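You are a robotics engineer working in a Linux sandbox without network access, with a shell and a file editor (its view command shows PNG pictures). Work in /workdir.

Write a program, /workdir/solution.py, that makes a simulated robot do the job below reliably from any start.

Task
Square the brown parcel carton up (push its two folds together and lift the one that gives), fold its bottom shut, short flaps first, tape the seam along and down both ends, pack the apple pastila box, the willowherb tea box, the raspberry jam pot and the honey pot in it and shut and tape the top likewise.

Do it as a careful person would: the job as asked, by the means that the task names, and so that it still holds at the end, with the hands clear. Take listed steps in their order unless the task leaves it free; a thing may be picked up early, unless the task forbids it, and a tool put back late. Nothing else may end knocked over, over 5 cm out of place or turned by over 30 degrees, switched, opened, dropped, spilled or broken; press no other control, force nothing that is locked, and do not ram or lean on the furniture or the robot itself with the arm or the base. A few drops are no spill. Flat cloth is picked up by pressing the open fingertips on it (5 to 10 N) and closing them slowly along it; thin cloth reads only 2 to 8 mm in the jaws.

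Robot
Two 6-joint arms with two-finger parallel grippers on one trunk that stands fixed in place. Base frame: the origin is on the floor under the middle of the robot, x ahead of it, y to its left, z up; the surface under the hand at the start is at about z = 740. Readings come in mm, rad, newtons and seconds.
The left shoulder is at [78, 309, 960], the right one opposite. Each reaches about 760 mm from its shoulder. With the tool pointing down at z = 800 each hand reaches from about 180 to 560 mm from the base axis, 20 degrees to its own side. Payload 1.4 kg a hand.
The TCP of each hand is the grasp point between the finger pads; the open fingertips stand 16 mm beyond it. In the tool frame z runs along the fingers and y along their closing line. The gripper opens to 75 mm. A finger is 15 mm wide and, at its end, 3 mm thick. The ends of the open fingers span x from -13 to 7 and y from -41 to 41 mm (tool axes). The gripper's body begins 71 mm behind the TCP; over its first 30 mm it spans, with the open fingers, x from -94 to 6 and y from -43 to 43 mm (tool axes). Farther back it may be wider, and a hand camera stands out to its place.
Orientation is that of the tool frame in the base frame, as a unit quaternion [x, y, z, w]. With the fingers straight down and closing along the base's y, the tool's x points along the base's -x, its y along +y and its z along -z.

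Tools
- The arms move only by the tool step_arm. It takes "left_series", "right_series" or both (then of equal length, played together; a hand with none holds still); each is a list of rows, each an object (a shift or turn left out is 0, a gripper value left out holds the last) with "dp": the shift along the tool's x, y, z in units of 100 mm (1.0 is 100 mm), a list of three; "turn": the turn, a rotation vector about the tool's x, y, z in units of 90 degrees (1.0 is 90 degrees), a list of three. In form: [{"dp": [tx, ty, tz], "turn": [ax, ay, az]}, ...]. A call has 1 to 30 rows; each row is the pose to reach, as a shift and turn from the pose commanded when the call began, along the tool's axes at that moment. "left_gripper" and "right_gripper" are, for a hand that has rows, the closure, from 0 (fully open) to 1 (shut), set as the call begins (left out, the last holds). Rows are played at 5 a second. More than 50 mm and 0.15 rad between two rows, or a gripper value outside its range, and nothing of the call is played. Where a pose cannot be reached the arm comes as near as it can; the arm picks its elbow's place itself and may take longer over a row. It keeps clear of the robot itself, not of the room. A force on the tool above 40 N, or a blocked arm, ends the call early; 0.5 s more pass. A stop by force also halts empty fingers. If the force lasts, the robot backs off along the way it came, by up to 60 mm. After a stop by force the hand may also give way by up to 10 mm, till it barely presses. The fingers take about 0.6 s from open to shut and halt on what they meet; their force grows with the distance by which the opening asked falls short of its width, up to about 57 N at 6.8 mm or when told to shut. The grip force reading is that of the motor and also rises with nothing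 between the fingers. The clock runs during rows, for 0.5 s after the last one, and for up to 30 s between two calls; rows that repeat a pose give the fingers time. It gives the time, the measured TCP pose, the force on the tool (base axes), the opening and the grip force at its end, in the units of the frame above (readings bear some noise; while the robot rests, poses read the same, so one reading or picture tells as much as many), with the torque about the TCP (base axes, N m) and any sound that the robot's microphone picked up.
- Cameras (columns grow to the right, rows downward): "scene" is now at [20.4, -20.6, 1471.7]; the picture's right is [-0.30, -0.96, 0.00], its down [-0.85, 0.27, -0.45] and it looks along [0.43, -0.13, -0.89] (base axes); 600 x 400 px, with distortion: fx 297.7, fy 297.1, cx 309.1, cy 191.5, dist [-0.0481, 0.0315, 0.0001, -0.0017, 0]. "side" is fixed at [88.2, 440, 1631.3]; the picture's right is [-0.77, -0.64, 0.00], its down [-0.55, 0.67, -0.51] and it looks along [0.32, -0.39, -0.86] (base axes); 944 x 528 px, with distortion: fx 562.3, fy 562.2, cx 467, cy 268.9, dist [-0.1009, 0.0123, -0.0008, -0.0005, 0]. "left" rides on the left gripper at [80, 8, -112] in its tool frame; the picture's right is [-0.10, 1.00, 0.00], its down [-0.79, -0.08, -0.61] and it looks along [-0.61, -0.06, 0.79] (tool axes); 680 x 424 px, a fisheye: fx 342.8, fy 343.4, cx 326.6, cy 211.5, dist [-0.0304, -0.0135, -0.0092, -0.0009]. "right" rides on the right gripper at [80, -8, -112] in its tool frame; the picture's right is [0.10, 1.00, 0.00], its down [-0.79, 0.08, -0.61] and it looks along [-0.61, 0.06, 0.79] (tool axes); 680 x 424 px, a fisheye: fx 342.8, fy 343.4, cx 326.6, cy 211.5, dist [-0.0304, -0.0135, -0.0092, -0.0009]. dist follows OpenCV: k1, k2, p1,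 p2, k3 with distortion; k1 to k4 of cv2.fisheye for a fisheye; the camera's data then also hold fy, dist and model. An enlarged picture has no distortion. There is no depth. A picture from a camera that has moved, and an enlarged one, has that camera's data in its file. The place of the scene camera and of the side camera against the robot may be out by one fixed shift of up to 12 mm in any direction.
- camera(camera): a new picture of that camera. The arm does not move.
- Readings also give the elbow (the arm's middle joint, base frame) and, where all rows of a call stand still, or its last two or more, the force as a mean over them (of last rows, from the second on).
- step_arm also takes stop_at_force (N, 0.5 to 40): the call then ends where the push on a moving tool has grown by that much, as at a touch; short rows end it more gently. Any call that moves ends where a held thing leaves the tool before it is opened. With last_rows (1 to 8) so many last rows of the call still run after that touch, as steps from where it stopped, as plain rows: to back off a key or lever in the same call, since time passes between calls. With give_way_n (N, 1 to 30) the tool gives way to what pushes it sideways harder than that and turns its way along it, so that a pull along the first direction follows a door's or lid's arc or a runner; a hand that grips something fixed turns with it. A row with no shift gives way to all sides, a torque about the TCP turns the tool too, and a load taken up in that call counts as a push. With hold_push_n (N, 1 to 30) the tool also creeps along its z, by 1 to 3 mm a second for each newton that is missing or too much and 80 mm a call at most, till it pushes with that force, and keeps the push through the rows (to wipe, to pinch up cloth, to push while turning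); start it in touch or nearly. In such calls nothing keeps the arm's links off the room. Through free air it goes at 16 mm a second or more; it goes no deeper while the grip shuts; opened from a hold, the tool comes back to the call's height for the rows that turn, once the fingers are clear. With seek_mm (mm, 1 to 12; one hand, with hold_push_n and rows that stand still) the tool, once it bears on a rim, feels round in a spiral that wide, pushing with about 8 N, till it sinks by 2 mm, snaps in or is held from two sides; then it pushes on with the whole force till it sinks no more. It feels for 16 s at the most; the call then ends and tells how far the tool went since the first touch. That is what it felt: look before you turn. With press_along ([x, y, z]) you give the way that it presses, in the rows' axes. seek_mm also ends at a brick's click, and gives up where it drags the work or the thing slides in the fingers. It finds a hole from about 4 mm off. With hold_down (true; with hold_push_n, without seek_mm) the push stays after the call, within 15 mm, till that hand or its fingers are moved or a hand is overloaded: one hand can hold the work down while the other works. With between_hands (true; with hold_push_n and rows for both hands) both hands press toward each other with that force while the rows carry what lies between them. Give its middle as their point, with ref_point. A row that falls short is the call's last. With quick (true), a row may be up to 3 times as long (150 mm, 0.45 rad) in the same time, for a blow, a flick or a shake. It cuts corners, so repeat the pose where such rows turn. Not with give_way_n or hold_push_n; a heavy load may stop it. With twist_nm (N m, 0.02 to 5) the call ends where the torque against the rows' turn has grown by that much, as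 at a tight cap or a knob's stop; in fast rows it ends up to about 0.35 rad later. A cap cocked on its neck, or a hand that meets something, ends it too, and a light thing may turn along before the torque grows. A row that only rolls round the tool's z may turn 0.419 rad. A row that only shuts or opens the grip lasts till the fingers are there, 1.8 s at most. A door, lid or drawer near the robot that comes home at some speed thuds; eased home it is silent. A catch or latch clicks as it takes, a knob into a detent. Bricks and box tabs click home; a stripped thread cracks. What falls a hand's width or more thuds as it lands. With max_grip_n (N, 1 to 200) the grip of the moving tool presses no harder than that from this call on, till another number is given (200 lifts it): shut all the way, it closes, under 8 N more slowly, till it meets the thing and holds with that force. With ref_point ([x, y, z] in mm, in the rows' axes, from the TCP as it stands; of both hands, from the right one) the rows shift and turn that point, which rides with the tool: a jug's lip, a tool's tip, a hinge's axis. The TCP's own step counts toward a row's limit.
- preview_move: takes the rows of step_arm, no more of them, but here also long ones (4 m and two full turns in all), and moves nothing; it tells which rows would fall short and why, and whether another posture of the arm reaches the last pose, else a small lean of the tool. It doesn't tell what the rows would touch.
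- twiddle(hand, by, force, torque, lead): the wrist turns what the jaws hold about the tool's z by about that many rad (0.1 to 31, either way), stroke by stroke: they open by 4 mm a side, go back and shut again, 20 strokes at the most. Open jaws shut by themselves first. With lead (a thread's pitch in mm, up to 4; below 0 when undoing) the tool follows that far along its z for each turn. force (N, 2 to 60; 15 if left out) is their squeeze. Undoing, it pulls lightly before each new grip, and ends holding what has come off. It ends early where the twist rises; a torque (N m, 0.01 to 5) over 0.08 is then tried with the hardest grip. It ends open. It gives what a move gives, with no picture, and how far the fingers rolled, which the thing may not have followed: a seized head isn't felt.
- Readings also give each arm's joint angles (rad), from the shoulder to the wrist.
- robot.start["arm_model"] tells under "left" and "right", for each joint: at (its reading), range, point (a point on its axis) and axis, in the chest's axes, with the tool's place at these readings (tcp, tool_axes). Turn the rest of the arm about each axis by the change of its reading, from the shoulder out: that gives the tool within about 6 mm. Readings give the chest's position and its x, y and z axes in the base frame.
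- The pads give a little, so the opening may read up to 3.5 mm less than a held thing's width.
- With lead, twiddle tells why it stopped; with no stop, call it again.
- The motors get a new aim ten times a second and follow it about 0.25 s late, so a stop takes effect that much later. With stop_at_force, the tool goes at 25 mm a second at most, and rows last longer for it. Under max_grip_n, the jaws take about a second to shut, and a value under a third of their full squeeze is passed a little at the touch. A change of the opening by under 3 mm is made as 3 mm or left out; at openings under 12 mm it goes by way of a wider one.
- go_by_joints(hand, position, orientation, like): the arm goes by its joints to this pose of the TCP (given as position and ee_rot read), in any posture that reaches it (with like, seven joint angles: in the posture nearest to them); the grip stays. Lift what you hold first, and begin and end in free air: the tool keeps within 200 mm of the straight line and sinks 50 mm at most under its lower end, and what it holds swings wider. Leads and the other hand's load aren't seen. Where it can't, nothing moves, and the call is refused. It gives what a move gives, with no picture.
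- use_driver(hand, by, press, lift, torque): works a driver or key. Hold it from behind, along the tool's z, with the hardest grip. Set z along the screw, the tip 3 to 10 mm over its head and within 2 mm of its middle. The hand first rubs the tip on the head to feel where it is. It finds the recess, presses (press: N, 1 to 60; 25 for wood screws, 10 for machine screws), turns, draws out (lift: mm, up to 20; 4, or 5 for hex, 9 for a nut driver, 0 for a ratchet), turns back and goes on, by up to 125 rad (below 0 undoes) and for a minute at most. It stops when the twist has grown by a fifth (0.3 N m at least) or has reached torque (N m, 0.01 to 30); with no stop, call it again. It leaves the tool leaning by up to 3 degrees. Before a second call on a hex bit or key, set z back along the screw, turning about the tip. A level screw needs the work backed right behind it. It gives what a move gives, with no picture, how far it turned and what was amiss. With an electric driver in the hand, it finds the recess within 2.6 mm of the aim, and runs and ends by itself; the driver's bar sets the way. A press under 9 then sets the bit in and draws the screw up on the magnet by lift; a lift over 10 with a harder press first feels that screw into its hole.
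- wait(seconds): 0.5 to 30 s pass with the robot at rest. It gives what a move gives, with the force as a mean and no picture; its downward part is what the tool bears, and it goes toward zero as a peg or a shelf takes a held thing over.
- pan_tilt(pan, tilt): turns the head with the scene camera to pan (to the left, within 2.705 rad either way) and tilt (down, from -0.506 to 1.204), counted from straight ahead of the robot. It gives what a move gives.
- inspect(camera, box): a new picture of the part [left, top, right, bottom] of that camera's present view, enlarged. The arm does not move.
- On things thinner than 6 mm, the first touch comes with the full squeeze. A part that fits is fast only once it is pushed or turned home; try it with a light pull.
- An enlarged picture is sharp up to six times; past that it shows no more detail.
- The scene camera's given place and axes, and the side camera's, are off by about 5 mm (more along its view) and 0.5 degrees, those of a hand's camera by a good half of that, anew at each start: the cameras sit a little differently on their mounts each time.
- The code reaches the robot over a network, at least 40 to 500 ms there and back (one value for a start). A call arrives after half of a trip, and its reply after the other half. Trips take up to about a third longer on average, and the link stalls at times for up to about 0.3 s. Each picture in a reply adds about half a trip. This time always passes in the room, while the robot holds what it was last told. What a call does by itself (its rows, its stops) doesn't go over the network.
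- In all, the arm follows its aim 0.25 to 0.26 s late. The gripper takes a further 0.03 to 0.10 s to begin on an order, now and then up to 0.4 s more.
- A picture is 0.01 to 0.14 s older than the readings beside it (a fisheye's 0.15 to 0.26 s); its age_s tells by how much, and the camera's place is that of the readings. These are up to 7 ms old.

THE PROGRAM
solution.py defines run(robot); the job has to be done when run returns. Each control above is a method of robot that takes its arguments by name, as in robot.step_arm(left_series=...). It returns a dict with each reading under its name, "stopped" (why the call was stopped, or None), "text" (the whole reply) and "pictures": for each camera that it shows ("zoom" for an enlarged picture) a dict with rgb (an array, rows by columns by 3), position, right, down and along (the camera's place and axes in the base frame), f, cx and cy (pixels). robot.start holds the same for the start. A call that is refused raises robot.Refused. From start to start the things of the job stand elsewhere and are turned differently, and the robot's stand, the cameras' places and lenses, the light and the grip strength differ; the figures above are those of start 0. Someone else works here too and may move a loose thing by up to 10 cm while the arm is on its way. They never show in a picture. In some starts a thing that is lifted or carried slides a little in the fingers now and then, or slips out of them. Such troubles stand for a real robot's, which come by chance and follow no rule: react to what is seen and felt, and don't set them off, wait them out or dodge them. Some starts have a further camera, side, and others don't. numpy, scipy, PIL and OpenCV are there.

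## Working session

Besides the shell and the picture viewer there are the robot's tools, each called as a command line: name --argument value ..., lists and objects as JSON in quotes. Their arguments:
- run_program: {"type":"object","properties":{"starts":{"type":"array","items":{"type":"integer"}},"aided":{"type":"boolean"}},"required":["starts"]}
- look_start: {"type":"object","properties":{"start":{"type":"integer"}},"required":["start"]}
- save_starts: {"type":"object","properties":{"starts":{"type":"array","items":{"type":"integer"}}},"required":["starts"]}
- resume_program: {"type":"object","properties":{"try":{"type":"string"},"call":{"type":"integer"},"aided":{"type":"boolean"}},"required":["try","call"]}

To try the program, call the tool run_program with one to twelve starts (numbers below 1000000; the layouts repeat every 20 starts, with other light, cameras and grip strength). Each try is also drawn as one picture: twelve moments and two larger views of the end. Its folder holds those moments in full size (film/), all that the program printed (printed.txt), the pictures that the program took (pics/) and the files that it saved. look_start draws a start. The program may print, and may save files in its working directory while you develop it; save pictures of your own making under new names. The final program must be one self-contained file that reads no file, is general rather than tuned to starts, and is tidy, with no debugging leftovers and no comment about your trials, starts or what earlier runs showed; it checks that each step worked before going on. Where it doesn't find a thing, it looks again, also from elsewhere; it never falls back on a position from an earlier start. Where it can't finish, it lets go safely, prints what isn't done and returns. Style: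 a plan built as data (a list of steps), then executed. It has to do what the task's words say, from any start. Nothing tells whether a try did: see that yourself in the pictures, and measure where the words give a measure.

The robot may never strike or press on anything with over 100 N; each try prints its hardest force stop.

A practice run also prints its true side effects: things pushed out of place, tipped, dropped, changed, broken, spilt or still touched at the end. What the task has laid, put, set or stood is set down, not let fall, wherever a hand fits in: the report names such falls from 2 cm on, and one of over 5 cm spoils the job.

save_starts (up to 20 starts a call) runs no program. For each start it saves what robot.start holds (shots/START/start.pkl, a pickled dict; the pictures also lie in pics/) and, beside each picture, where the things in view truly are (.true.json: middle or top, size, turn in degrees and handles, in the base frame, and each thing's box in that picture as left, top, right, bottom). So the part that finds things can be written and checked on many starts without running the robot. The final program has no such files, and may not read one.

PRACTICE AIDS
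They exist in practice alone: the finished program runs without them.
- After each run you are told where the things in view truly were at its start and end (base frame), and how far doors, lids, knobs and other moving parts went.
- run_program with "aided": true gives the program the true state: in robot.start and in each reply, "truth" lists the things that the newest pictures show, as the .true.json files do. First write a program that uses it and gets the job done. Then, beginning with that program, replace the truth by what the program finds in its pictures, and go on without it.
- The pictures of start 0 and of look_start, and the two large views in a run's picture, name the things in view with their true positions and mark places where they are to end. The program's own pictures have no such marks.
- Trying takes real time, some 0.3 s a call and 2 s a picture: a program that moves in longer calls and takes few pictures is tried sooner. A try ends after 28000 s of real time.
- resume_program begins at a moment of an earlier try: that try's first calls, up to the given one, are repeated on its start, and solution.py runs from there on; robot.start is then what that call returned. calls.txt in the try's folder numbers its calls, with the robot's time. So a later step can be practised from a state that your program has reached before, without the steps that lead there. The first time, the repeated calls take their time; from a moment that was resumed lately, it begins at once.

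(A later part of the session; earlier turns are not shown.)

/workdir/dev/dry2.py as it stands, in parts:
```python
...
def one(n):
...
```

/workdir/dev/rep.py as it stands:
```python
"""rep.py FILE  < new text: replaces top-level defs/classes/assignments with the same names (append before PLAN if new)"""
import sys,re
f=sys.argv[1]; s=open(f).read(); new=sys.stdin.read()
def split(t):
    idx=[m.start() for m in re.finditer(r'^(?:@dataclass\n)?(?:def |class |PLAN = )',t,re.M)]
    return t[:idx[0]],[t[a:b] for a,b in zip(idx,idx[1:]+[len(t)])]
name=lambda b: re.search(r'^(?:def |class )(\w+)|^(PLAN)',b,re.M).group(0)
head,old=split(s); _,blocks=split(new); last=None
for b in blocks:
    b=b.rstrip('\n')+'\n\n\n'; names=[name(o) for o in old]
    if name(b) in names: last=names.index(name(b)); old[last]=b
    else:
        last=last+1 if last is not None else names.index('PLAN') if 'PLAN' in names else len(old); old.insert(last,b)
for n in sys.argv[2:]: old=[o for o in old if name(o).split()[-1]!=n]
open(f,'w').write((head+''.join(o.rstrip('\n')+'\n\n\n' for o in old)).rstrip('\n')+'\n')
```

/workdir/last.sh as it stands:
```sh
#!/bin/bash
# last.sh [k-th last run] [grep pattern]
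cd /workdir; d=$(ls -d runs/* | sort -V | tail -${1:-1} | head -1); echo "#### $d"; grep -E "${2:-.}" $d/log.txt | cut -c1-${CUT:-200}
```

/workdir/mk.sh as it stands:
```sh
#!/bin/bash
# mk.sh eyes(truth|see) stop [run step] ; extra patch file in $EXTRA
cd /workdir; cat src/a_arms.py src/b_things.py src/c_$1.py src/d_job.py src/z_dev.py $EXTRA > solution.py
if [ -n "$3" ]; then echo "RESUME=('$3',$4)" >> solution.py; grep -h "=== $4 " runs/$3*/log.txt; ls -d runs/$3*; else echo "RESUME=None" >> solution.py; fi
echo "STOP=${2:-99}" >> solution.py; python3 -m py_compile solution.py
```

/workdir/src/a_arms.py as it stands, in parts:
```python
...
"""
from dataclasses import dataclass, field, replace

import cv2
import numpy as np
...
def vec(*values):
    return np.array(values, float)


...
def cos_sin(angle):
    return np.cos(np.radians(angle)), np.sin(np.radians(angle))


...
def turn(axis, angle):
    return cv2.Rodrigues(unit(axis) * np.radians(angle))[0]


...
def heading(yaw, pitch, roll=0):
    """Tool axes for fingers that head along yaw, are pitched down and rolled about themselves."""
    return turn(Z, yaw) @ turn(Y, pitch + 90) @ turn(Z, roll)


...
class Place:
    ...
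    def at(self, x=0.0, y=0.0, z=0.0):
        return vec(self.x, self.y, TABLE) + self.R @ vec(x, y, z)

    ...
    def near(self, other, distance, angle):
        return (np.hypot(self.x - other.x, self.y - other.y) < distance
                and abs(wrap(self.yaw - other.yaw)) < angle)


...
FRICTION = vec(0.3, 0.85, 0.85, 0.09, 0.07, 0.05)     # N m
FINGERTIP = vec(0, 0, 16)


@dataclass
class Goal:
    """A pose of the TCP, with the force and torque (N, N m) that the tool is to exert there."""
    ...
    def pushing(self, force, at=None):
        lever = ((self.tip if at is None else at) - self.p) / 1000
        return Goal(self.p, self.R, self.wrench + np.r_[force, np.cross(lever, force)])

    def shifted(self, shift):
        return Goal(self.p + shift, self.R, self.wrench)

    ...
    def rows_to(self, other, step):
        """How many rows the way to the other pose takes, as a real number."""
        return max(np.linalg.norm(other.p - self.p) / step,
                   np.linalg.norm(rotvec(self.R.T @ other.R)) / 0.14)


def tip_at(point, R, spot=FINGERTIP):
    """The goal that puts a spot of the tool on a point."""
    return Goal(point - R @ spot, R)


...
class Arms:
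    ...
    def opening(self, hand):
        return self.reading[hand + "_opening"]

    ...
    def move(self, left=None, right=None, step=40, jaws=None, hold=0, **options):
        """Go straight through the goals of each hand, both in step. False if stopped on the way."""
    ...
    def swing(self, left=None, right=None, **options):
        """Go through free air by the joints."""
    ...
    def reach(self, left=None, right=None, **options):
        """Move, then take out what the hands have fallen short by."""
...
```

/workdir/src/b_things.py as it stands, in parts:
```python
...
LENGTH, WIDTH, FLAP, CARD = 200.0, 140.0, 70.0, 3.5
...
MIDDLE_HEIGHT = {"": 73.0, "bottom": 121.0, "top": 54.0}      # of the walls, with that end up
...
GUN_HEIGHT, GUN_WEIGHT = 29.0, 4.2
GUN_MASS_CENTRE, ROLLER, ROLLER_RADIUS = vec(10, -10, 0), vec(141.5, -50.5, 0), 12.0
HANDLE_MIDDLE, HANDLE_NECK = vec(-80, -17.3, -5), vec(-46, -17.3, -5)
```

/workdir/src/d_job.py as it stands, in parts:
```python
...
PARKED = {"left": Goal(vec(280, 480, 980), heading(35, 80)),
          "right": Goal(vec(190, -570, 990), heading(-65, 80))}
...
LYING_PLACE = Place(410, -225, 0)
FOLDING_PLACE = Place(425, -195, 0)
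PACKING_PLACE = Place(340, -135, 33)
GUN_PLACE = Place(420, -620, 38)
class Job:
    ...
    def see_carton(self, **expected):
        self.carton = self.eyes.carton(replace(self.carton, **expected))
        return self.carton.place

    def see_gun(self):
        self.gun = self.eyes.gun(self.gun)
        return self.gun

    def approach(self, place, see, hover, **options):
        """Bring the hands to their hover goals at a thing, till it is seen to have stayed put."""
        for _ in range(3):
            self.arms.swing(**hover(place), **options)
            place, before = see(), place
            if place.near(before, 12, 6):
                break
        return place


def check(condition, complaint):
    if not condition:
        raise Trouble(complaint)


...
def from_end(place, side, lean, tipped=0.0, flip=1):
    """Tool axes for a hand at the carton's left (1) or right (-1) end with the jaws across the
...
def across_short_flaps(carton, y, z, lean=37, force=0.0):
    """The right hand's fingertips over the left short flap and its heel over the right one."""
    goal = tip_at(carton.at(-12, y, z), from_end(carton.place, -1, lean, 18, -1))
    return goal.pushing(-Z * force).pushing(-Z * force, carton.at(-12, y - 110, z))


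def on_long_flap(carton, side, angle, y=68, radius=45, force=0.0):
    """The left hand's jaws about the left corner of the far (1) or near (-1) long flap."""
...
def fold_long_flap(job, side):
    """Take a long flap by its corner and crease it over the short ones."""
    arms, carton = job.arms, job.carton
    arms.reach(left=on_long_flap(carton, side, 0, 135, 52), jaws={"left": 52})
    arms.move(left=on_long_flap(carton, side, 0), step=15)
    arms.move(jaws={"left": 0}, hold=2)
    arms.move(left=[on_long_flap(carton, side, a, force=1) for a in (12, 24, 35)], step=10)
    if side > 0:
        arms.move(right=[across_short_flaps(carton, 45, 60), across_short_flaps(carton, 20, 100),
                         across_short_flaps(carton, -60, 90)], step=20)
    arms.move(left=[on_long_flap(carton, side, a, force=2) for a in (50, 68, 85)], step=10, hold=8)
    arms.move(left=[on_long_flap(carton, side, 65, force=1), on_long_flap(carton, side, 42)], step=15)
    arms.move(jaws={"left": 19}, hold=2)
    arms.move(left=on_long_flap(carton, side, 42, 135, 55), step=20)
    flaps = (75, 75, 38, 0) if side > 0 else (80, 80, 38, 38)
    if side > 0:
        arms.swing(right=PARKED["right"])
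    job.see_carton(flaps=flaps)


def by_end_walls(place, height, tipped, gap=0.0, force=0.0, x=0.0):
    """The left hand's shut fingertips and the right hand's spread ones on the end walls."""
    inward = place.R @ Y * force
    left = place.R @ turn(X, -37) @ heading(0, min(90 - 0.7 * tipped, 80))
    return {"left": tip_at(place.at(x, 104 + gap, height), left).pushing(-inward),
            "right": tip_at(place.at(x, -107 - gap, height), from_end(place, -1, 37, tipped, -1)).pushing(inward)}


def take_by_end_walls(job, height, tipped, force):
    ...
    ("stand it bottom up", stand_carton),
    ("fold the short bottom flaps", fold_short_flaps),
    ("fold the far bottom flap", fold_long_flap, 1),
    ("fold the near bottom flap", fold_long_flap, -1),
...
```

```bash
cd /workdir; ./last.sh 1 | cut -d' ' -f1,3-; sed -n 205,221p dev/lib0.py
```

```text
####
=== @70 fold the short bottom flaps t=108 cpu=1
[71] L(414,-79,992) e(0,1,-5) F(3,-1,0) o75 R(424,-297,990) e(-1,0,1) F(0,-1,-1) o75 | c(354,-193,861) y3 t90 lw88
[74] L(415,-95,995) e(0,0,-1) F(-1,1,0) o75 R(424,-281,934) e(0,0,-2) F(2,-2,1) o75 | c(354,-193,861) y3 t90 lw88
[75] L(416,-119,996) e(-1,0,0) F(-1,5,1) o75 R(421,-265,934) e(-3,2,-1) F(2,-4,0) o75 | c(356,-187,861) y2 t90 lb8 lw87
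[76] L(423,-131,979) e(5,13,-9) F(-3,7,1) o75 R(422,-270,933) e(-2,-2,-2) F(0,-5,1) o75 | c(357,-189,861) y3 t90 lb15 lw83
[77] L(415,-150,947) e(-3,12,-17) F(-1,4,1) o75 R(427,-275,932) e(3,-7,-3) F(2,-4,0) o75 | c(339,-189,861) y18 t90 lb3 lw58
[78] L(416,-151,943) e(-3,14,11) F(-3,7,8) o75 R(428,-275,932) e(4,-8,-4) F(1,-3,0) o75 | c(339,-189,861) y18 t90 lw58
[79] L(417,-129,991) e(1,0,-2) F(3,-1,0) o75 R(425,-285,934) e(0,-3,-2) F(-1,0,-1) o75 | c(336,-208,861) y19 t90 lw68
[80] L(417,-102,954) e(2,-6,11) F(2,-2,2) o75 R(424,-283,987) e(0,-2,-3) F(0,0,-3) o75 | c(327,-202,864) y14 t90 lw73
[81] L(417,-99,953) e(2,-4,10) F(1,-2,3) o75 R(424,-282,992) e(0,0,2) F(-2,0,-1) o75 | c(323,-198,864) y11 t90 lw74
[82] L(415,-111,942) e(-1,-2,-1) F(-2,3,0) o75 R(420,-251,991) e(-3,7,2) F(3,-4,2) o75 | c(319,-175,862) y12 t90 lw73 rb6
[83] L(415,-110,942) e(-1,-1,-1) F(-1,2,0) o75 R(420,-233,981) e(-2,2,-2) F(1,-3,1) o75 | c(336,-161,862) y22 t90 lw59 rb5
[84] L(416,-109,941) e(0,1,-2) F(0,2,1) o75 R(418,-223,954) e(-3,-5,-6) F(1,-3,2) o75 | c(342,-152,862) y24 t90 lw53 rb3
[85] L(417,-106,938) e(1,4,-5) F(-1,1,1) o75 R(418,-226,919) e(-3,-8,-10) F(0,-1,1) o75 | c(344,-155,861) y24 t90 lw55
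[86] L(416,-90,931) e(1,5,-12) F(1,-1,0) o75 R(423,-248,990) e(0,1,3) F(-2,2,-2) o75 | c(342,-161,861) y23 t90 lw67
[87] L(410,-34,975) e(-2,6,-13) F(2,-1,0) o75 R(414,-241,985) e(-3,1,0) F(1,-1,-1) o75 | c(334,-136,861) y16 t90 lw69
[90] R(383,-93,968) e(5,-7,1) F(-1,-3,2) o75 | c(321,-12,863) y19 t91 lb3 lw35 rb3
[91] R(382,-89,968) e(5,-3,1) F(0,-7,4) o75 | c(321,-12,863) y19 t91 lb3 lw35 rb5
[92] R(406,-77,958) e(28,14,46) F(0,-2,15) o75 | c(336,1,867) y25 t95 bb-7 lw24 rb8
=== @92 fold the far bottom flap t=143 cpu=1
[93] L(438,13,958) e(1,4,-6) F(1,-1,1) o52 | c(345,-22,855) y-35 t180 lw52
[94] L(434,11,960) e(-3,2,-4) F(0,0,0) o52 | c(345,-22,855) y-35 t180 lw52
[95] L(453,-53,952) e(-2,3,-5) F(-4,1,1) o52 | c(345,-22,855) y-35 t180 lw52
[96] L(454,-54,953) e(-1,1,-4) F(-2,1,0) o0 | c(345,-22,855) y-35 t180 lw52
[97] L(425,-58,928) e(-6,5,-20) F(2,-1,0) o0 | c(345,-22,855) y-35 t180 lw52
[98] R(407,-194,1007) e(-4,8,2) F(-4,2,-1) o75 | c(345,-22,855) y-35 t180 lw52
[99] L(410,-62,890) e(-3,6,-26) F(0,1,2) o0 | c(350,-22,849) y-36 t180 lw48
[100] L(425,-63,938) e(-2,1,-7) F(0,0,-2) o0 | c(349,-23,850) y-36 t180 lw48
[101] L(425,-62,937) e(-2,2,-8) F(0,1,-1) o19 | c(349,-23,850) y-36 t180 lw48
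[102] L(400,1,946) e(-2,2,-6) F(1,-1,-1) o19 | c(349,-23,850) y-36 t180 lw48
[103] R(192,-574,972) e(1,-2,-2) F(0,0,1) o75 | c(349,-23,850) y-36 t180 lw48
TROUBLE not standing [321.5 -61.  796. ]
    c,s=cs(beta); f=v*s-Z*c; c,s=cs(lean); z=f*c-u*sg*s; x=(u*sg*c+f*s)*fl
    return np.c_[x,np.cross(z,x),z]
def gstep(s,P,Rg,n=None,Fn=0,gain=.7,**kw):
    """one servo step of the roller; n = direction of push"""
    b,h=s.b,s.hand
    if not hasattr(s,'dq'): s.dq=np.zeros(6)
    tool=lambda P: (P+Rg@(s.h-ROLLER),Rg@s.Rrel)
    q=ik(h,*tool(P)); J=jac(h,q); tq=lambda F,Q: J.T@np.r_[F,np.cross((Q-tool(P)[0])/1000,F)]
    tau=tq(Z*4.2,P+Rg@(V(10,-10,0)-ROLLER))
    if n is not None:
        a=tq(n,P); w=1/V(.8,.8,.8,.12,.12,.12)**2
        s.dq-=a*((a*w)@(s.dq*KP))/((a*w)@a)/KP; tau=tau+a*Fn
    r=b.move(**{h:fk(h,q+tau/KP+s.dq)},step=10,**kw)
    Pm=s.now()[0]; Pd=P if n is None else P+n*(n@(Pm-P))
    s.dq+=gain*(ik(h,*tool(Pd))-ik(h,*b.meas(h))); b.log[-1]['dq']=s.dq.copy()
    return Pm-P
Gun.step=gstep
```

```bash
cd /workdir
python3 dev/rep.py src/d_job.py fold_short_flaps <<'E'
def on_short_flap(carton, side, angle, lean, radius=48, gape=0.0, force=0.0, pitch=72):
    """The right hand's jaws about the left (1) or right (-1) short flap, the outer one on it."""
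    c, s = cos_sin(angle)
    point = carton.at(-10, side * (101.75 - radius * s), radius * c - 2 * CARD + SAG)
    R = carton.place.R @ turn(X, side * lean) @ heading(0, pitch)
    return tip_at(point, R, vec(0, side * gape / 2, 16)).pushing(
        carton.place.R @ vec(0, -side * min(c / 2, 0.25), -1) * force)

def fold_short_flap(job, side):
    """Bend it in the jaws, which does not push the walls askew, then press it on down."""
    arms = job.arms
    job.approach(job.carton.place, job.see_carton,
                 lambda at: {"right": on_short_flap(replace(job.carton, place=at), side, 0, 0, 98, pitch=58)},
                 jaws={"right": 50})
    flap = partial(on_short_flap, job.carton, side)
    arms.reach(right=flap(0, 0), step=15)
    arms.move(jaws={"right": 0}, hold=2, max_grip_n=200)
    arms.move(right=[flap(a, a, force=force) for a, force in ((0, 3), (20, 6), (42, 6), (62, 6))], step=10)
    arms.move(right=flap(76, 58, gape=14, force=6), jaws={"right": 14}, step=10)
    arms.move(right=[flap(92, 45, gape=40, force=5), flap(108, 35, gape=40, force=4.5)],
              jaws={"right": 40}, step=10, hold=8)
    arms.move(right=[flap(60, 35, 55, 40), flap(35, 25, 95, 40), flap(25, 10, 125, pitch=58)], step=20)
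    flaps = list(job.carton.flaps)
    flaps[side < 0] = 58
    job.see_carton(flaps=tuple(flaps))

def hold_short_flaps(job):
    arms, carton = job.arms, job.carton
    arms.swing(right=across_short_flaps(carton, 50, 95), jaws={"right": 0})
    arms.reach(right=across_short_flaps(carton, 60, 52))
    arms.move(right=[across_short_flaps(carton, 60, 20), across_short_flaps(carton, 55, -3, 37, 2)], step=10)
E
python3 - <<'E'
s=open('/workdir/src/d_job.py').read()
s=s.replace('''    ("fold the short bottom flaps", fold_short_flaps),
''','''    ("fold the right bottom flap", fold_short_flap, -1),
    ("fold the left bottom flap", fold_short_flap, 1),
    ("hold both down", hold_short_flaps),
''')
open('/workdir/src/d_job.py','w').write(s)
s=open('/workdir/src/a_arms.py').read()
s=s.replace("from dataclasses import dataclass, field, replace\n","from dataclasses import dataclass, field, replace\nfrom functools import partial\n")
s=s.replace("FINGERTIP = vec(0, 0, 16)\n","FINGERTIP = vec(0, 0, 16)\nSAG = 5.0                                             # the fingertips hang this far below their reading\n")
open('/workdir/src/a_arms.py','w').write(s)
E
./mk.sh truth 99; python3 dev/dry2.py 19 | grep -v open_carton; ./mk.sh truth 99 052_start0 6
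```

```text
START 19
   !! gap (24, 'heel', 'shelf+10')    [58] stand_carton:635 L(268,
   !! gap (10, 'heel', 'wrist')    [74] fold_short_flap:542 R(4
   !! gap (10, 'finger', 'wrist')    [75] fold_short_flap:543 R(4
   !! gap (16, 'finger', 'wrist')    [76] fold_short_flap:544 R(4
   !! gap (14, 'heel', 'plate')    [80] approach:391 R(415,-93,
   !! gap (-1, 'finger', 'heel')    [83] fold_short_flap:540 R(4
   !! gap (-1, 'finger', 'heel')    [84] fold_short_flap:541 R(4
   !! gap (17, 'finger', 'heel')    [85] fold_short_flap:542 R(4
   !! gap (19, 'finger', 'carton+10')    [91] hold_short_flaps:554 R(
   !! gap (24, 'finger', 'carton+10')    [103] fold_long_flap:590 R(1
=== 11 @115 end t=167 cpu=3

=== 6 @70 fold the short bottom flaps t=108 cpu=1
runs/052_start0
```

```bash
cd /workdir && python3 - <<'E'
s=open('/workdir/src/d_job.py').read()
s=s.replace('''    arms = job.arms
    job.approach(job.carton.place, job.see_carton,
                 lambda at: {"right": on_short''','''    arms = job.arms
    job.park("left")
    job.approach(job.carton.place, job.see_carton,
                 lambda at: {"right": on_short''')
s=s.replace('''    def approach(self''','''    def park(self, *hands):
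        away = {hand: PARKED[hand] for hand in hands if self.arms.goal[hand].rows_to(PARKED[hand], 20) > 1}
        if away:
            self.arms.swing(**away)

    def approach(self''')
s=s.replace('''    arms.reach(left=on_long_flap(carton, side, 0, 135, 52), jaws={"left": 52})''','''    arms.swing(left=on_long_flap(carton, side, 0, 165, 60), jaws={"left": 52})
    arms.reach(left=on_long_flap(carton, side, 0, 125, 50))''')
open('/workdir/src/d_job.py','w').write(s)
E
./mk.sh truth 99; python3 dev/dry2.py 19 | grep -v open_carton; ./mk.sh truth 99 052_start0 6
```

```text
START 19
   !! gap (24, 'heel', 'shelf+10')    [58] stand_carton:642 L(268,
   !! gap (19, 'finger', 'carton+10')    [92] hold_short_flaps:560 R(
   !! gap (24, 'finger', 'carton+10')    [105] fold_long_flap:597 R(1
=== 11 @118 end t=177 cpu=3

=== 6 @70 fold the short bottom flaps t=108 cpu=1
runs/052_start0
```

resume_program --try "052_start0" --call 70 --aided true

```text
start 0: the program ran to its end; ended at 179 s after 39 calls; force stops 0; side effects: parcel back bottom is still touched; picture: runs/054_start0/film.png
truly, at the start (base frame, mm): brown parcel carton middle [466.0, -163.0, 742.0], turned -114.0 degrees; apple pastila box middle [515.0, 89.0, 765.0], turned -97.0 degrees; brown parcel carton inside top [425.0, -145.0, 813.0], turned -114.0 degrees; willowherb tea box middle [599.0, 78.0, 783.0], turned -97.0 degrees; raspberry jam pot middle [434.0, 144.0, 785.0], turned -97.0 degrees; honey pot middle [423.0, 57.0, 785.0], turned -97.0 degrees; brown parcel carton back bottom flap middle [330.0, -256.0, 751.0], turned to 0.0 degrees (shut 90.0, open 0.0); brown parcel carton front bottom flap middle [387.0, -128.0, 742.0], turned to 0.0 degrees (shut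 90.0, open 0.0); brown parcel carton right bottom flap middle [322.0, -285.0, 744.0], turned to -0.0 degrees (shut 90.0, open 0.0); brown parcel carton left bottom flap middle [403.0, -102.0, 748.0], turned to 0.0 degrees (shut 90.0, open 0.0); brown parcel carton back wall middle [410.0, -291.0, 751.0], turned to 178.0 degrees (shut 90.0, open 0.0); brown parcel carton left wall middle [478.0, -136.0, 748.0], turned to 2.0 degrees (shut 90.0, open 0.0); brown parcel carton back top flap middle [489.0, -326.0, 751.0], turned to 0.0 degrees (shut 90.0, open 0.0); brown parcel carton front top flap middle [545.0, -198.0, 742.0], turned to 0.0 degrees (shut 90.0, open 0.0); brown parcel carton left top flap middle [553.0, -169.0, 748.0], turned to 0.0 degrees (shut 90.0, open 0.0); parcel goods board middle [508.0, 90.0, 744.0], turned -97.0 degrees
truly, at the end (base frame, mm): brown parcel carton middle [504.0, -165.0, 774.0], turned -83.0 degrees; apple pastila box middle [515.0, 89.0, 765.0], turned -97.0 degrees; brown parcel carton inside top [482.0, -168.0, 855.0], turned -83.0 degrees; willowherb tea box middle [599.0, 78.0, 783.0], turned -97.0 degrees; raspberry jam pot middle [434.0, 144.0, 785.0], turned -97.0 degrees; honey pot middle [423.0, 57.0, 785.0], turned -97.0 degrees; brown parcel carton left bottom flap middle [442.0, -89.0, 865.0], turned to 33.0 degrees (shut 90.0, open 0.0); brown parcel carton back bottom flap middle [466.0, -168.0, 943.0], turned to -11.0 degrees (shut 90.0, open 0.0); brown parcel carton left wall middle [512.0, -60.0, 843.0], turned to 90.9 degrees (shut 90.0, open 0.0); brown parcel carton back wall middle [545.0, -158.0, 911.0], turned to 89.1 degrees (shut 90.0, open 0.0); brown parcel carton front bottom flap middle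 [422.0, -176.0, 798.0], turned to -1.5 degrees (shut 90.0, open 0.0); brown parcel carton right bottom flap middle [473.0, -239.0, 860.0], turned to 62.4 degrees (shut 90.0, open 0.0); brown parcel carton left top flap middle [590.0, -50.0, 819.0], turned to -0.1 degrees (shut 90.0, open 0.0); brown parcel carton back top flap middle [627.0, -147.0, 886.0], turned to 0.9 degrees (shut 90.0, open 0.0); brown parcel carton right wall middle [538.0, -262.0, 843.0], turned to 90.9 degrees (shut 90.0, open 0.0); brown parcel carton front top flap middle [587.0, -155.0, 750.0], turned to 2.8 degrees (shut 90.0, open 0.0)
truly, parts that move: brown parcel carton back bottom flap turns from 90 (shut) to 0 (open) degrees: 0 at the start, -20.7 to 5.4 on the way, -11 at the end; brown parcel carton front bottom flap turns from 90 (shut) to 0 (open) degrees: 0 at the start, -1.7 to 0.2 on the way, -1.5 at the end; brown parcel carton right bottom flap turns from 90 (shut) to 0 (open) degrees: -0 at the start, -0 to 106.6 on the way, 62.4 at the end; brown parcel carton left bottom flap turns from 90 (shut) to 0 (open) degrees: 0 at the start, -3.3 to 63.3 on the way, 33 at the end; brown parcel carton back wall turns from 90 (shut) to 0 (open) degrees: 178 at the start, 89.1 to 178 on the way, 89.1 at the end; brown parcel carton left wall turns from 90 (shut) to 0 (open) degrees: 2 at the start, 2 to 90.9 on the way, 90.9 at the end; brown parcel carton back top flap turns from 90 (shut) to 0 (open) degrees: 0 at the start, 0 to 6.8 on the way, 0.9 at the end; brown parcel carton front top flap turns from 90 (shut) to 0 (open) degrees: 0 at the start, -0.5 to 6.5 on the way, 2.8 at the end
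```

```bash
cd /workdir; ./last.sh 1 | cut -d' ' -f1,3-
```

```text
####
=== @70 fold the right bottom flap t=108 cpu=0
[71] L(282,481,964) e(0,0,0) F(3,2,1) o30 | c(354,-193,861) y3 t90 rw88
[72] R(420,-292,1010) e(-1,2,-1) F(0,-1,-1) o50 | c(354,-193,861) y3 t90 lw88
[75] R(421,-295,961) e(-1,-1,0) F(-3,0,-1) o50 | c(354,-193,861) y3 t90 lw88
[76] R(420,-295,960) e(-1,0,-1) F(0,0,0) o3 | c(353,-199,862) y3 t90 lw89
[77] R(415,-246,922) e(-4,5,-13) F(0,-4,3) o3 | c(359,-198,861) y6 t90 lw90 rb62
[78] R(415,-242,915) e(-4,2,-4) F(0,0,5) o14 | c(359,-200,861) y6 t90 lw90 rb65
[79] R(418,-232,883) e(0,0,-3) F(2,2,2) o40 | c(358,-204,861) y7 t90 lw90 rb105
[80] R(417,-241,1025) e(-1,0,-1) F(3,1,2) o40 | c(355,-201,861) y6 t90 lw89 rb56
=== @82 fold the left bottom flap t=131 cpu=1
[83] R(404,-94,1011) e(-2,0,0) F(-2,-1,0) o50 | c(355,-201,861) y6 t90 lw89 rb56
[86] R(404,-94,961) e(-2,0,0) F(0,1,-2) o50 | c(355,-201,861) y6 t90 lw89 rb56
[87] R(404,-94,961) e(-2,0,0) F(-1,-2,0) o3 | c(357,-213,862) y7 t90 lb-3 lw89 rb56
[88] R(417,-143,941) e(7,-7,5) F(-1,0,15) o3 | c(370,-203,862) y6 t90 bt7 lb58 lw88 rb57
[89] R(414,-144,925) e(3,-1,6) F(-1,3,8) o14 | c(367,-213,861) y7 t90 lb63 lw88 rb69
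[90] R(416,-142,915) e(4,14,29) F(0,-2,10) o40 | c(368,-211,863) y6 t90 lb63 lw87 rb56
[91] R(411,-147,1028) e(0,0,2) F(2,0,1) o40 | c(363,-232,861) y8 t90 lb33 lw86 rb56
=== @93 hold both down t=146 cpu=1
[94] R(413,-179,1008) e(-2,0,-2) F(0,1,0) o0 | c(363,-232,861) y8 t90 lb33 lw86 rb56
[95] R(414,-170,968) e(0,-1,1) F(1,-1,2) o0 | c(362,-225,861) y6 t90 lb36 lw86 rb56
[96] R(412,-173,910) e(-3,1,-2) F(2,0,5) o0 | c(363,-227,861) y6 t90 lb33 lw87 rb106
=== @96 fold the far bottom flap t=153 cpu=1
[97] L(482,-54,973) e(0,-1,1) F(-3,1,-1) o52 | c(363,-227,861) y6 t90 lb33 lw87 rb106
[98] L(487,-93,963) e(-1,-1,1) F(-4,2,1) o52 | c(363,-227,861) y6 t90 lb33 lw87 rb107
[99] L(496,-147,959) e(0,2,3) F(-2,2,-1) o52 | c(363,-227,861) y6 t90 lb35 lw87 rb107
[100] L(494,-149,959) e(-2,1,2) F(-2,2,0) o3 | c(363,-231,861) y7 t90 bb-3 lb33 lw87 rb106
[101] L(463,-147,976) e(-8,6,28) F(0,7,14) o7 | c(352,-234,861) y10 t83 bb5 lb34 lw87 rb106
[102] R(430,-288,1005) e(-1,0,0) F(-4,1,-2) o0 | c(400,-255,850) y8 t61 bb5 lb35 lw87 rb87
[103] L(445,-159,913) e(-7,-3,-2) F(0,0,2) o3 | c(541,-215,746) y7 t2 bb-5 lb33 lw87 rb62
[104] L(478,-156,973) e(12,-2,28) F(-1,1,1) o3 | c(515,-224,781) y9 t23 bb-21 ft6 lb33 lw89 rb62
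[105] L(473,-155,961) e(7,-2,16) F(0,0,0) o19 | c(519,-221,782) y8 t20 bb-6 lb33 lw88 rb62
[106] L(451,-90,953) e(1,-2,0) F(1,-2,-2) o19 | c(504,-165,774) y7 t17 bb-11 ft3 lb33 lw91 rb62
[107] R(193,-574,972) e(2,-2,-2) F(1,-2,1) o0 | c(504,-165,774) y7 t17 bb-11 ft3 lb33 lw91 rb62
TROUBLE not standing [ 524.5 -161.5  842.5]
```

```bash
cd /workdir
python3 dev/rep.py src/d_job.py fold_short_flap on_short_flap hold_short_flaps <<'E'
def across_short_flaps(carton, y, z, tipped=18, force=0.0):
    """The right hand's fingertips over the left short flap and its heel over the right one."""
    goal = tip_at(carton.at(-12, y, z), from_end(carton.place, -1, 37, tipped, -1))
    return goal.pushing(-Z * force).pushing(-Z * force, carton.at(-12, y - 110, z))

def fold_left_flap(job):
    """Bend it in the jaws, which does not push the walls askew, then press it on down."""
    arms = job.arms

    def on_flap(place, angle, lean, radius=48, gape=0.0, force=0.0, pitch=72):
        c, s = cos_sin(angle)
        point = replace(job.carton, place=place).at(-10, 101.75 - radius * s, radius * c - 2 * CARD + SAG)
        return tip_at(point, place.R @ turn(X, lean) @ heading(0, pitch), vec(0, gape / 2, 16)).pushing(
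            place.R @ vec(0, -min(c / 2, 0.25), -1) * force)

    job.park("left")
    flap = partial(on_flap, job.approach(job.carton.place, job.see_carton,
                                         lambda at: {"right": on_flap(at, 0, 0, 98, pitch=58)},
                                         jaws={"right": 50}))
    arms.reach(right=flap(0, 0), step=15)
    arms.move(jaws={"right": 0}, hold=2, max_grip_n=200)
    arms.move(right=[flap(a, a, force=force) for a, force in ((0, 3), (20, 6), (42, 6), (61, 6))], step=10)
    arms.move(right=flap(76, 58, 52, 14, 6), jaws={"right": 14}, step=10)
    arms.move(right=[flap(92, 45, 52, 40, 5.5), flap(108, 35, 50, 40, 4.5)], jaws={"right": 40}, step=10, hold=8)
    arms.move(right=[flap(60, 35, 55, 40), flap(35, 25, 95, 40), flap(25, 10, 125, pitch=58)], step=20)
    job.see_carton(flaps=(56, 0, 0, 0))

def fold_right_flap(job):
    """Push it in against the left hand's brace; then the right hand holds both short flaps down."""
    arms, carton = job.arms, job.carton
    left = carton.place.R @ Y

    def brace(gap, z=-22, force=0.0):
        return tip_at(carton.at(0, 105 + gap, z), from_end(carton.place, 1, 56)).pushing(-left * force)

    def on_flap(angle, radius, gap=0.0, force=0.0):
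        c, s = cos_sin(angle)
        goal = across_short_flaps(carton, radius * s - 101.75 - (gap + 5) * c, radius * c + gap * s, 38 - angle / 5)
        return goal.shifted(carton.place.R @ X * 10).pushing((left * c - Z * s) * force)

    arms.swing(brace(45, 45), on_flap(0, 110, 35), jaws={"left": 60, "right": 0})
    arms.reach(brace(18), on_flap(0, 55, 18), step=20)
    for angle, force in ((10, 4), (35, 5.5), (65, 5), (95, 4)):
        arms.move(brace(0, force=max(force * cos_sin(angle)[0], 0)), on_flap(angle, 55, 0, force), step=10)
    arms.move([brace(20), brace(60, 45)], [on_flap(60, 60, 15), across_short_flaps(carton, -30, 65)], step=15)
    job.see_carton(flaps=(56, 54, 0, 0))
    arms.reach(right=across_short_flaps(job.carton, 62, 58))
    arms.move(right=[across_short_flaps(job.carton, 62, 20), across_short_flaps(job.carton, 57, -3, force=2.5)],
              step=10)
E
python3 - <<'E'
s=open('/workdir/src/d_job.py').read()
s=s.replace('''    ("fold the right bottom flap", fold_short_flap, -1),
    ("fold the left bottom flap", fold_short_flap, 1),
    ("hold both down", hold_short_flaps),
''','''    ("fold the left bottom flap", fold_left_flap),
    ("fold the right bottom flap", fold_right_flap),
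''')
open('/workdir/src/d_job.py','w').write(s)
E
./mk.sh truth 99; python3 dev/dry2.py 19 | grep -v open_carton; ./mk.sh truth 99 052_start0 6
```

```text
START 19
   !! gap (24, 'heel', 'shelf+10')    [58] stand_carton:653 L(268,
   !! gap (22, 'finger', 'carton+10')    [70] approach:396 R(415,-93,
   !! gap (16, 'finger', 'carton+10')    [81] fold_right_flap:571 L(4
   !! gap (24, 'finger', 'carton+10')    [102] fold_long_flap:608 R(1
=== 10 @115 end t=171 cpu=3

=== 6 @70 fold the short bottom flaps t=108 cpu=1
runs/052_start0
```

resume_program --try "052_start0" --call 70 --aided true

```text
start 0: the program ran to its end; ended at 190 s after 48 calls; force stops 0; side effects: none; picture: runs/055_start0/film.png
truly, at the start (base frame, mm): brown parcel carton middle [466.0, -163.0, 742.0], turned -114.0 degrees; apple pastila box middle [515.0, 89.0, 765.0], turned -97.0 degrees; brown parcel carton inside top [425.0, -145.0, 813.0], turned -114.0 degrees; willowherb tea box middle [599.0, 78.0, 783.0], turned -97.0 degrees; raspberry jam pot middle [434.0, 144.0, 785.0], turned -97.0 degrees; honey pot middle [423.0, 57.0, 785.0], turned -97.0 degrees; brown parcel carton back bottom flap middle [330.0, -256.0, 751.0], turned to 0.0 degrees (shut 90.0, open 0.0); brown parcel carton front bottom flap middle [387.0, -128.0, 742.0], turned to 0.0 degrees (shut 90.0, open 0.0); brown parcel carton right bottom flap middle [322.0, -285.0, 744.0], turned to -0.0 degrees (shut 90.0, open 0.0); brown parcel carton left bottom flap middle [403.0, -102.0, 748.0], turned to 0.0 degrees (shut 90.0, open 0.0); brown parcel carton back wall middle [410.0, -291.0, 751.0], turned to 178.0 degrees (shut 90.0, open 0.0); brown parcel carton left wall middle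 [478.0, -136.0, 748.0], turned to 2.0 degrees (shut 90.0, open 0.0); brown parcel carton back top flap middle [489.0, -326.0, 751.0], turned to 0.0 degrees (shut 90.0, open 0.0); brown parcel carton front top flap middle [545.0, -198.0, 742.0], turned to 0.0 degrees (shut 90.0, open 0.0); brown parcel carton left top flap middle [553.0, -169.0, 748.0], turned to 0.0 degrees (shut 90.0, open 0.0); parcel goods board middle [508.0, 90.0, 744.0], turned -97.0 degrees
truly, at the end (base frame, mm): brown parcel carton middle [387.0, -197.0, 861.0], turned -78.0 degrees; apple pastila box middle [515.0, 89.0, 765.0], turned -97.0 degrees; brown parcel carton inside top [458.0, -182.0, 906.0], turned -78.0 degrees; willowherb tea box middle [599.0, 78.0, 783.0], turned -97.0 degrees; raspberry jam pot middle [434.0, 144.0, 785.0], turned -97.0 degrees; honey pot middle [423.0, 57.0, 785.0], turned -97.0 degrees; brown parcel carton left bottom flap middle [444.0, -118.0, 911.0], turned to 86.3 degrees (shut 90.0, open 0.0); brown parcel carton left wall middle [437.0, -83.0, 861.0], turned to 89.4 degrees (shut 90.0, open 0.0); brown parcel carton front bottom flap middle [410.0, -192.0, 939.0], turned to 40.5 degrees (shut 90.0, open 0.0); brown parcel carton left top flap middle [437.0, -83.0, 779.0], turned to -0.0 degrees (shut 90.0, open 0.0); brown parcel carton back bottom flap middle [509.0, -173.0, 942.0], turned to 33.0 degrees (shut 90.0, open 0.0); brown parcel carton back wall middle [528.0, -169.0, 861.0], turned to 90.6 degrees (shut 90.0, open 0.0); brown parcel carton right bottom flap middle [472.0, -248.0, 911.0], turned to 85.5 degrees (shut 90.0, open 0.0); brown parcel carton front top flap middle [388.0, -197.0, 775.0], turned to 1.4 degrees (shut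 90.0, open 0.0); brown parcel carton back top flap middle [527.0, -169.0, 775.0], turned to 1.3 degrees (shut 90.0, open 0.0); parcel goods board middle [508.0, 90.0, 744.0], turned -97.0 degrees
truly, parts that move: brown parcel carton back bottom flap turns from 90 (shut) to 0 (open) degrees: 0 at the start, -2.7 to 80.2 on the way, 33 at the end; brown parcel carton front bottom flap turns from 90 (shut) to 0 (open) degrees: 0 at the start, -1 to 77.6 on the way, 40.5 at the end; brown parcel carton right bottom flap turns from 90 (shut) to 0 (open) degrees: -0 at the start, -0 to 100.4 on the way, 85.5 at the end; brown parcel carton left bottom flap turns from 90 (shut) to 0 (open) degrees: 0 at the start, -3.5 to 113.4 on the way, 86.3 at the end; brown parcel carton back wall turns from 90 (shut) to 0 (open) degrees: 178 at the start, 90.3 to 178 on the way, 90.6 at the end; brown parcel carton left wall turns from 90 (shut) to 0 (open) degrees: 2 at the start, 2 to 89.7 on the way, 89.4 at the end; brown parcel carton back top flap turns from 90 (shut) to 0 (open) degrees: 0 at the start, 0 to 7.9 on the way, 1.3 at the end; brown parcel carton front top flap turns from 90 (shut) to 0 (open) degrees: 0 at the start, -1.8 to 2.7 on the way, 1.4 at the end
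```

```bash
cd /workdir; ./last.sh 1 | cut -d' ' -f1,3-
```

```text
####
=== @70 fold the left bottom flap t=108 cpu=0
[71] L(282,481,964) e(0,0,0) F(3,2,1) o30 | c(354,-193,861) y3 t90 rw88
[72] R(408,-90,1011) e(-2,1,0) F(-2,-3,-2) o50 | c(354,-193,861) y3 t90 lw88
[75] R(409,-91,962) e(-2,-1,1) F(-4,-2,-2) o50 | c(354,-193,861) y3 t90 lw88
[76] R(409,-91,961) e(-2,0,0) F(0,0,1) o3 | c(359,-207,862) y5 t90 lb-4 lw88
[77] R(415,-138,939) e(2,-6,3) F(-1,-3,7) o3 | c(368,-198,866) y4 t90 bt8 lb63 lw87
[78] R(417,-146,926) e(4,-1,6) F(-1,0,7) o14 | c(370,-200,861) y5 t90 lb70 lw87
[79] R(417,-152,890) e(3,3,4) F(1,0,2) o40 | c(366,-200,861) y5 t90 ft3 lb113 lw87
[80] R(412,-145,1025) e(-1,-1,-2) F(-1,-1,-1) o40 | c(363,-201,861) y6 t90 lb62 lw87
=== @82 fold the right bottom flap t=132 cpu=1
[83] L(421,-49,963) e(1,-1,3) F(-3,3,0) o60 R(447,-339,1025) e(-1,-1,0) F(-2,3,0) o0 | c(363,-201,861) y6 t90 lb62 lw87
[84] L(421,-74,893) e(-1,0,0) F(0,0,0) o60 R(446,-322,967) e(0,-1,-3) F(1,-2,0) o0 | c(363,-201,861) y6 t90 lb62 lw87
[85] R(446,-320,970) e(0,1,0) F(1,-2,0) o0 | c(363,-201,861) y6 t90 lb62 lw87
[86] L(425,-96,897) e(1,-3,4) F(-1,4,0) o60 R(441,-291,972) e(-2,3,3) F(2,-5,2) o0 | c(368,-201,862) y10 t90 lb61 lw86 rb13
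[87] L(426,-96,897) e(2,-4,4) F(-3,5,0) o60 R(439,-270,959) e(-2,1,-1) F(4,-4,2) o0 | c(367,-201,861) y10 t90 lb61 lw86 rb37
[88] L(425,-96,897) e(1,-3,4) F(-2,3,0) o60 R(439,-253,938) e(0,-2,0) F(-1,-3,4) o0 | c(367,-201,861) y10 t90 lb61 lw86 rb64
[89] L(426,-95,896) e(2,-2,3) F(-1,1,0) o60 R(439,-245,910) e(1,-1,0) F(-2,1,3) o0 | c(368,-201,861) y9 t90 lb61 lw87 rb100
[90] L(418,-32,957) e(1,0,-3) F(0,-1,0) o60 R(425,-228,981) e(-1,0,1) F(0,0,0) o0 | c(368,-201,861) y9 t90 lb61 lw87 rb50
[93] R(416,-133,973) e(-2,0,0) F(2,0,1) o0 | c(368,-201,861) y9 t90 lb61 lw87 rb50
[94] R(418,-136,915) e(0,2,3) F(-1,1,6) o0 | c(368,-201,861) y9 t90 lb98 lw87 rb97
=== @94 fold the far bottom flap t=151 cpu=1
[95] L(484,-17,969) e(0,2,-2) F(-1,1,1) o52 | c(368,-201,861) y9 t90 lb98 lw87 rb97
[96] L(490,-59,962) e(0,-1,1) F(-3,2,-1) o52 | c(368,-201,861) y9 t90 lb98 lw87 rb97
[97] L(500,-115,958) e(0,-1,1) F(-3,2,0) o52 | c(368,-201,861) y9 t90 lb98 lw87 rb97
[98] L(499,-116,958) e(0,-2,2) F(-1,1,-1) o3 | c(370,-201,861) y8 t90 bb-3 lb98 lw88 rb97
[99] L(478,-119,956) e(3,0,8) F(0,-2,5) o3 | c(369,-201,861) y8 t90 bb32 lb98 lw88 rb97
[100] R(436,-254,1007) e(-1,0,2) F(-3,1,-1) o0 | c(369,-201,861) y8 t90 bb32 lb81 lw88 rb88
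[101] L(457,-122,935) e(1,0,20) F(-1,1,8) o3 | c(369,-201,863) y7 t89 bb80 lb89 lw87 rb89
[102] L(474,-121,955) e(4,-2,10) F(2,-1,0) o3 | c(367,-202,862) y7 t90 bb42 lb83 lw88 rb88
[103] L(472,-120,948) e(2,0,3) F(0,0,0) o19 | c(367,-203,861) y7 t90 bb41 lb83 lw88 rb88
[104] L(453,-54,950) e(0,0,-3) F(2,-2,-1) o19 | c(368,-199,861) y10 t90 bb41 lb83 lw88 rb88
[105] R(194,-575,971) e(2,-2,-3) F(1,-2,0) o0 | c(368,-199,861) y10 t90 bb41 lb83 lw88 rb88
=== @107 fold the near bottom flap t=172 cpu=1
[108] L(339,-39,969) e(-1,1,-2) F(1,-1,-1) o52 | c(368,-199,861) y10 t90 bb41 lb83 lw88 rb88
[109] L(346,-79,961) e(-1,0,-1) F(-1,2,1) o52 | c(368,-199,861) y10 t90 bb41 lb83 lw88 rb88
[110] L(355,-135,955) e(-1,1,-2) F(-2,2,0) o52 | c(368,-199,861) y10 t90 bb41 lb83 lw88 rb88
[111] L(357,-137,958) e(1,-1,2) F(-1,1,0) o3 | c(373,-198,862) y10 t90 bb40 lb83 lw87 rb88
[112] L(389,-133,960) e(7,-2,12) F(-3,2,4) o3 | c(386,-202,874) y12 t94 bb33 fb29 lb84 lw90 rb85
[113] L(404,-128,934) e(3,0,19) F(-2,2,5) o3 | c(391,-200,873) y12 t94 bb33 fb78 lb89 lw89 rb89
[114] L(389,-131,946) e(3,-1,1) F(3,-2,1) o2 | c(388,-197,861) y12 t90 bb33 fb43 lb87 lw89 rb86
[115] L(387,-130,943) e(0,1,-2) F(2,-1,0) o18 | c(387,-197,861) y12 t90 bb33 fb40 lb86 lw89 rb86
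[116] L(381,-62,949) e(0,1,-4) F(2,-3,-1) o18 | c(387,-197,861) y12 t90 bb33 fb40 lb86 lw89 rb86
=== @118 end t=189 cpu=1
```

```bash
cd /workdir
python3 dev/rep.py src/d_job.py <<'E'
def fold_long_flap(job, side):
    """Take a long flap by its corner and crease it over the short ones."""
    arms, carton = job.arms, job.carton
    flap, most = partial(on_long_flap, carton, side), 88 if carton.end_up == "bottom" else 80
    arms.swing(left=flap(0, 165, 60), jaws={"left": 52})
    arms.reach(left=flap(0, 125, 50))
    arms.move(left=flap(0), step=15)
    arms.move(jaws={"left": 0}, hold=2, max_grip_n=200)
    arms.move(left=[flap(a, force=3) for a in (12, 24, 35)], step=10)
    if side > 0:
        arms.move(right=[across_short_flaps(carton, 45, 60), across_short_flaps(carton, 20, 100),
                         across_short_flaps(carton, -60, 100)], step=20)
    arms.move(left=[flap(a, force=3) for a in (50, 68, most)], step=10, hold=8)
    arms.move(left=[flap(65, force=1), flap(42)], step=15)
    arms.move(jaws={"left": 22}, hold=2)
    arms.move(left=flap(42, 140, 55), step=20)
    job.park("right")
    job.see_carton(flaps=(83, 86, 38, 0 if side > 0 else 38))

def shift_carton(job, to, force=3):
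    """Slide the standing carton between the hands, unless it stands near enough."""
    arms = job.arms
    if job.carton.place.near(to, 12, 5):
        return
    height = MIDDLE_HEIGHT[job.carton.end_up] + (10 if job.carton.end_up == "top" else -25)
    take_by_end_walls(job, height, 15, force)
    arms.move(**by_end_walls(to, height, 15, 0, force), step=10)
    arms.move(**by_end_walls(to, height, 15, 30), step=15)
    arms.move(**by_end_walls(to, height + 130, 30, 50))
    job.see_carton(place=to)

def gun_at(job, roller, R, push=0 * Z):
    """The right hand's goal that puts the gun's roller on a point, with R as the gun's axes."""
    goal = Goal(roller + R @ (job.gun_grasp.p - ROLLER), R @ job.gun_grasp.R)
    return goal.pushing(Z * GUN_WEIGHT, roller + R @ (GUN_MASS_CENTRE - ROLLER)).pushing(push, roller)

def gun_lying(job, place, height):
    return gun_at(job, place.at(*ROLLER) + Z * (GUN_HEIGHT + height), place.R)

def gun_taping(job, y, z, tilt=0.0, push=(0.0, 0.0)):
    """The gun upright in the plane of the seam, its handle tilted toward the left end."""
    c, s = cos_sin(tilt)
    nose, R = vec(0, -s, -c), job.carton.place.R
    return gun_at(job, job.carton.at(0, y, z), R @ np.c_[nose, np.cross(-X, nose), -X], R @ vec(0, *push))

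def take_gun(job):
    """Grip the neck of its handle so that the hand is level when the gun is upright."""
    arms = job.arms

    def neck(place, height=0.0):
        return Goal(place.at(*HANDLE_NECK) + Z * (GUN_HEIGHT + height), heading(place.yaw + 180, 90))

    job.park("left", "right")
    place = job.approach(job.see_gun(), job.see_gun, lambda at: {"right": neck(at, 100)}, jaws={"right": 62})
    arms.reach(right=neck(place, 30), step=20)
    arms.move(right=neck(place), step=15)
    arms.move(jaws={"right": 0}, hold=3, max_grip_n=200)
    check(17 < arms.opening("right") < 27, "the hand missed the tape gun's handle")
    job.gun_grasp = Goal(HANDLE_NECK, heading(180, 90))
    arms.move(right=gun_lying(job, place, 150), step=20)

def put_gun(job):
    arms = job.arms
    arms.swing(right=gun_taping(job, -260, 60))
    arms.swing(right=gun_lying(job, GUN_PLACE, 150))
    arms.move(right=gun_lying(job, GUN_PLACE, 20), step=20)
    lying = gun_lying(job, GUN_PLACE, 0)
    arms.move(right=[lying, Goal(lying.p, lying.R)], step=8)
    arms.move(jaws={"right": 62}, hold=2)
    job.gun, job.gun_grasp = GUN_PLACE, None
    arms.move(right=Goal(lying.p + Z * 110, lying.R))

def tape_seam(job):
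    """While the left hand holds the flaps shut, roll the tape up the right end and along the seam."""
    arms, carton = job.arms, job.carton
    gun = partial(gun_taping, job)

    def holder(y, z, force=0.0):
        return tip_at(carton.at(0, y, z), from_end(carton.place, 1, 48)).pushing(-Z * force)

    arms.swing(left=holder(70, 85), right=gun(-260, 20), jaws={"left": 75})
    arms.reach(left=holder(55, 65))
    arms.move(left=[holder(55, 35), holder(55, 20, 5), holder(55, 0, 12)], step=10)
    arms.move(left=holder(55, 0, 13), jaws={"left": 37}, hold=2)
    arms.reach(right=gun(-140, -52), step=20)
    for y, z, push in ((-116, -52, (4, 0)), (-116, -8, (4, 0)), (-116, 14, (0, 0)), (-95, 16, (0, 0)),
                       (-92, 12, (0, -4.5)), (-45, 12, (0, -4.5))):
        arms.move(right=gun(y, z, 0, push), step=8)
    arms.move(left=[holder(55, 10), holder(70, 70), holder(230, 70)], step=20)
    job.park("left")
    arms.move(right=gun(88, 12, 0, (0, -4.5)), step=8)
    job.see_carton(flaps=(90, 90, 90, 90))

def tape_left_end(job):
    """Tilt the gun over the edge, roll it down the wall and draw it away, which cuts the tape."""
    arms, carton = job.arms, job.carton
    gun = partial(gun_taping, job)

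    def holder(y, z, pitch=48, force=0.0):
        return tip_at(carton.at(-5, y, z), heading(-55, pitch, -30)).pushing(-Z * force)

    high = tip_at(vec(330, 130, 1150), heading(-35, 25, -20))
    arms.move(right=[gun(88, 12, tilt, (0, -3)) for tilt in (30, 60, 88)], step=12)
    arms.move(right=[gun(92, 22, 88), gun(125, 20, 88), gun(125, 0, 88)], step=10)
    arms.swing(left=high)
    arms.move(left=[holder(10, 150, 28), holder(10, 60, 38)])
    arms.move(left=[holder(15, 5), holder(15, 0, force=11)], step=15)
    for y, z, push in ((116, -5, (-4, 0)), (116, -55, (-4, 0)), (124, -55, (0, 0))):
        arms.move(right=gun(y, z, 88, push), step=8)
    arms.move(left=[holder(15, 10), holder(10, 60, 38), holder(10, 150, 28), high], step=25)
    job.park("left")
    arms.move(right=[gun(150, -35, 60), gun(180, 0, 30), gun(180, 50)], step=15)
    arms.move(right=gun(-150, 70))
    job.see_carton()

PLAN = [
    ("look round", look_around),
    ("lay the tape gun ready", shift_gun, GUN_PLACE),
    ("slide the flat carton clear", slide_flat_carton),
    ("open the carton", open_carton),
    ("square it", set_corners),
    ("stand it bottom up", stand_carton),
    ("fold the left bottom flap", fold_left_flap),
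    ("fold the right bottom flap", fold_right_flap),
    ("fold the far bottom flap", fold_long_flap, 1),
    ("fold the near bottom flap", fold_long_flap, -1),
    ("set the carton straight", shift_carton, FOLDING_PLACE),
    ("take the tape gun", take_gun),
    ("tape the bottom seam", tape_seam),
    ("tape down its left end", tape_left_end),
    ("put the tape gun down", put_gun),
    ("tip the carton on its side", tip_carton, "", LYING_PLACE),
    ("stand it upright", tip_carton, "top", PACKING_PLACE),
]
E
./mk.sh truth 99; python3 dev/dry2.py 19 | grep -v open_carton; ./mk.sh truth 99 055_start0 10
```

```text
START 19
   !! gap (24, 'heel', 'shelf+10')    [58] stand_carton:756 L(268,
   !! gap (22, 'finger', 'carton+10')    [70] approach:396 R(415,-93,
   !! gap (16, 'finger', 'carton+10')    [81] fold_right_flap:571 L(4
   !! reach right (394,-662,914) q(-52,59,32,89,90,90) -0.04    [126] take_gun:655 R(394,-66
=== 13 @143 tape down its left end t=223 cpu=4
   !! gap (6, 'cam', 'fore')    [147] tape_left_end:704 L(42
   !! gap (12, 'cam', 'fore')    [152] tape_left_end:708 L(33
   !! reach right (394,-662,914) q(-52,59,32,89,90,90) -0.04    [159] put_gun:661 R(394,-662
=== 17 @191 end t=314 cpu=6

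=== 10 @118 end t=189 cpu=1
runs/055_start0
```

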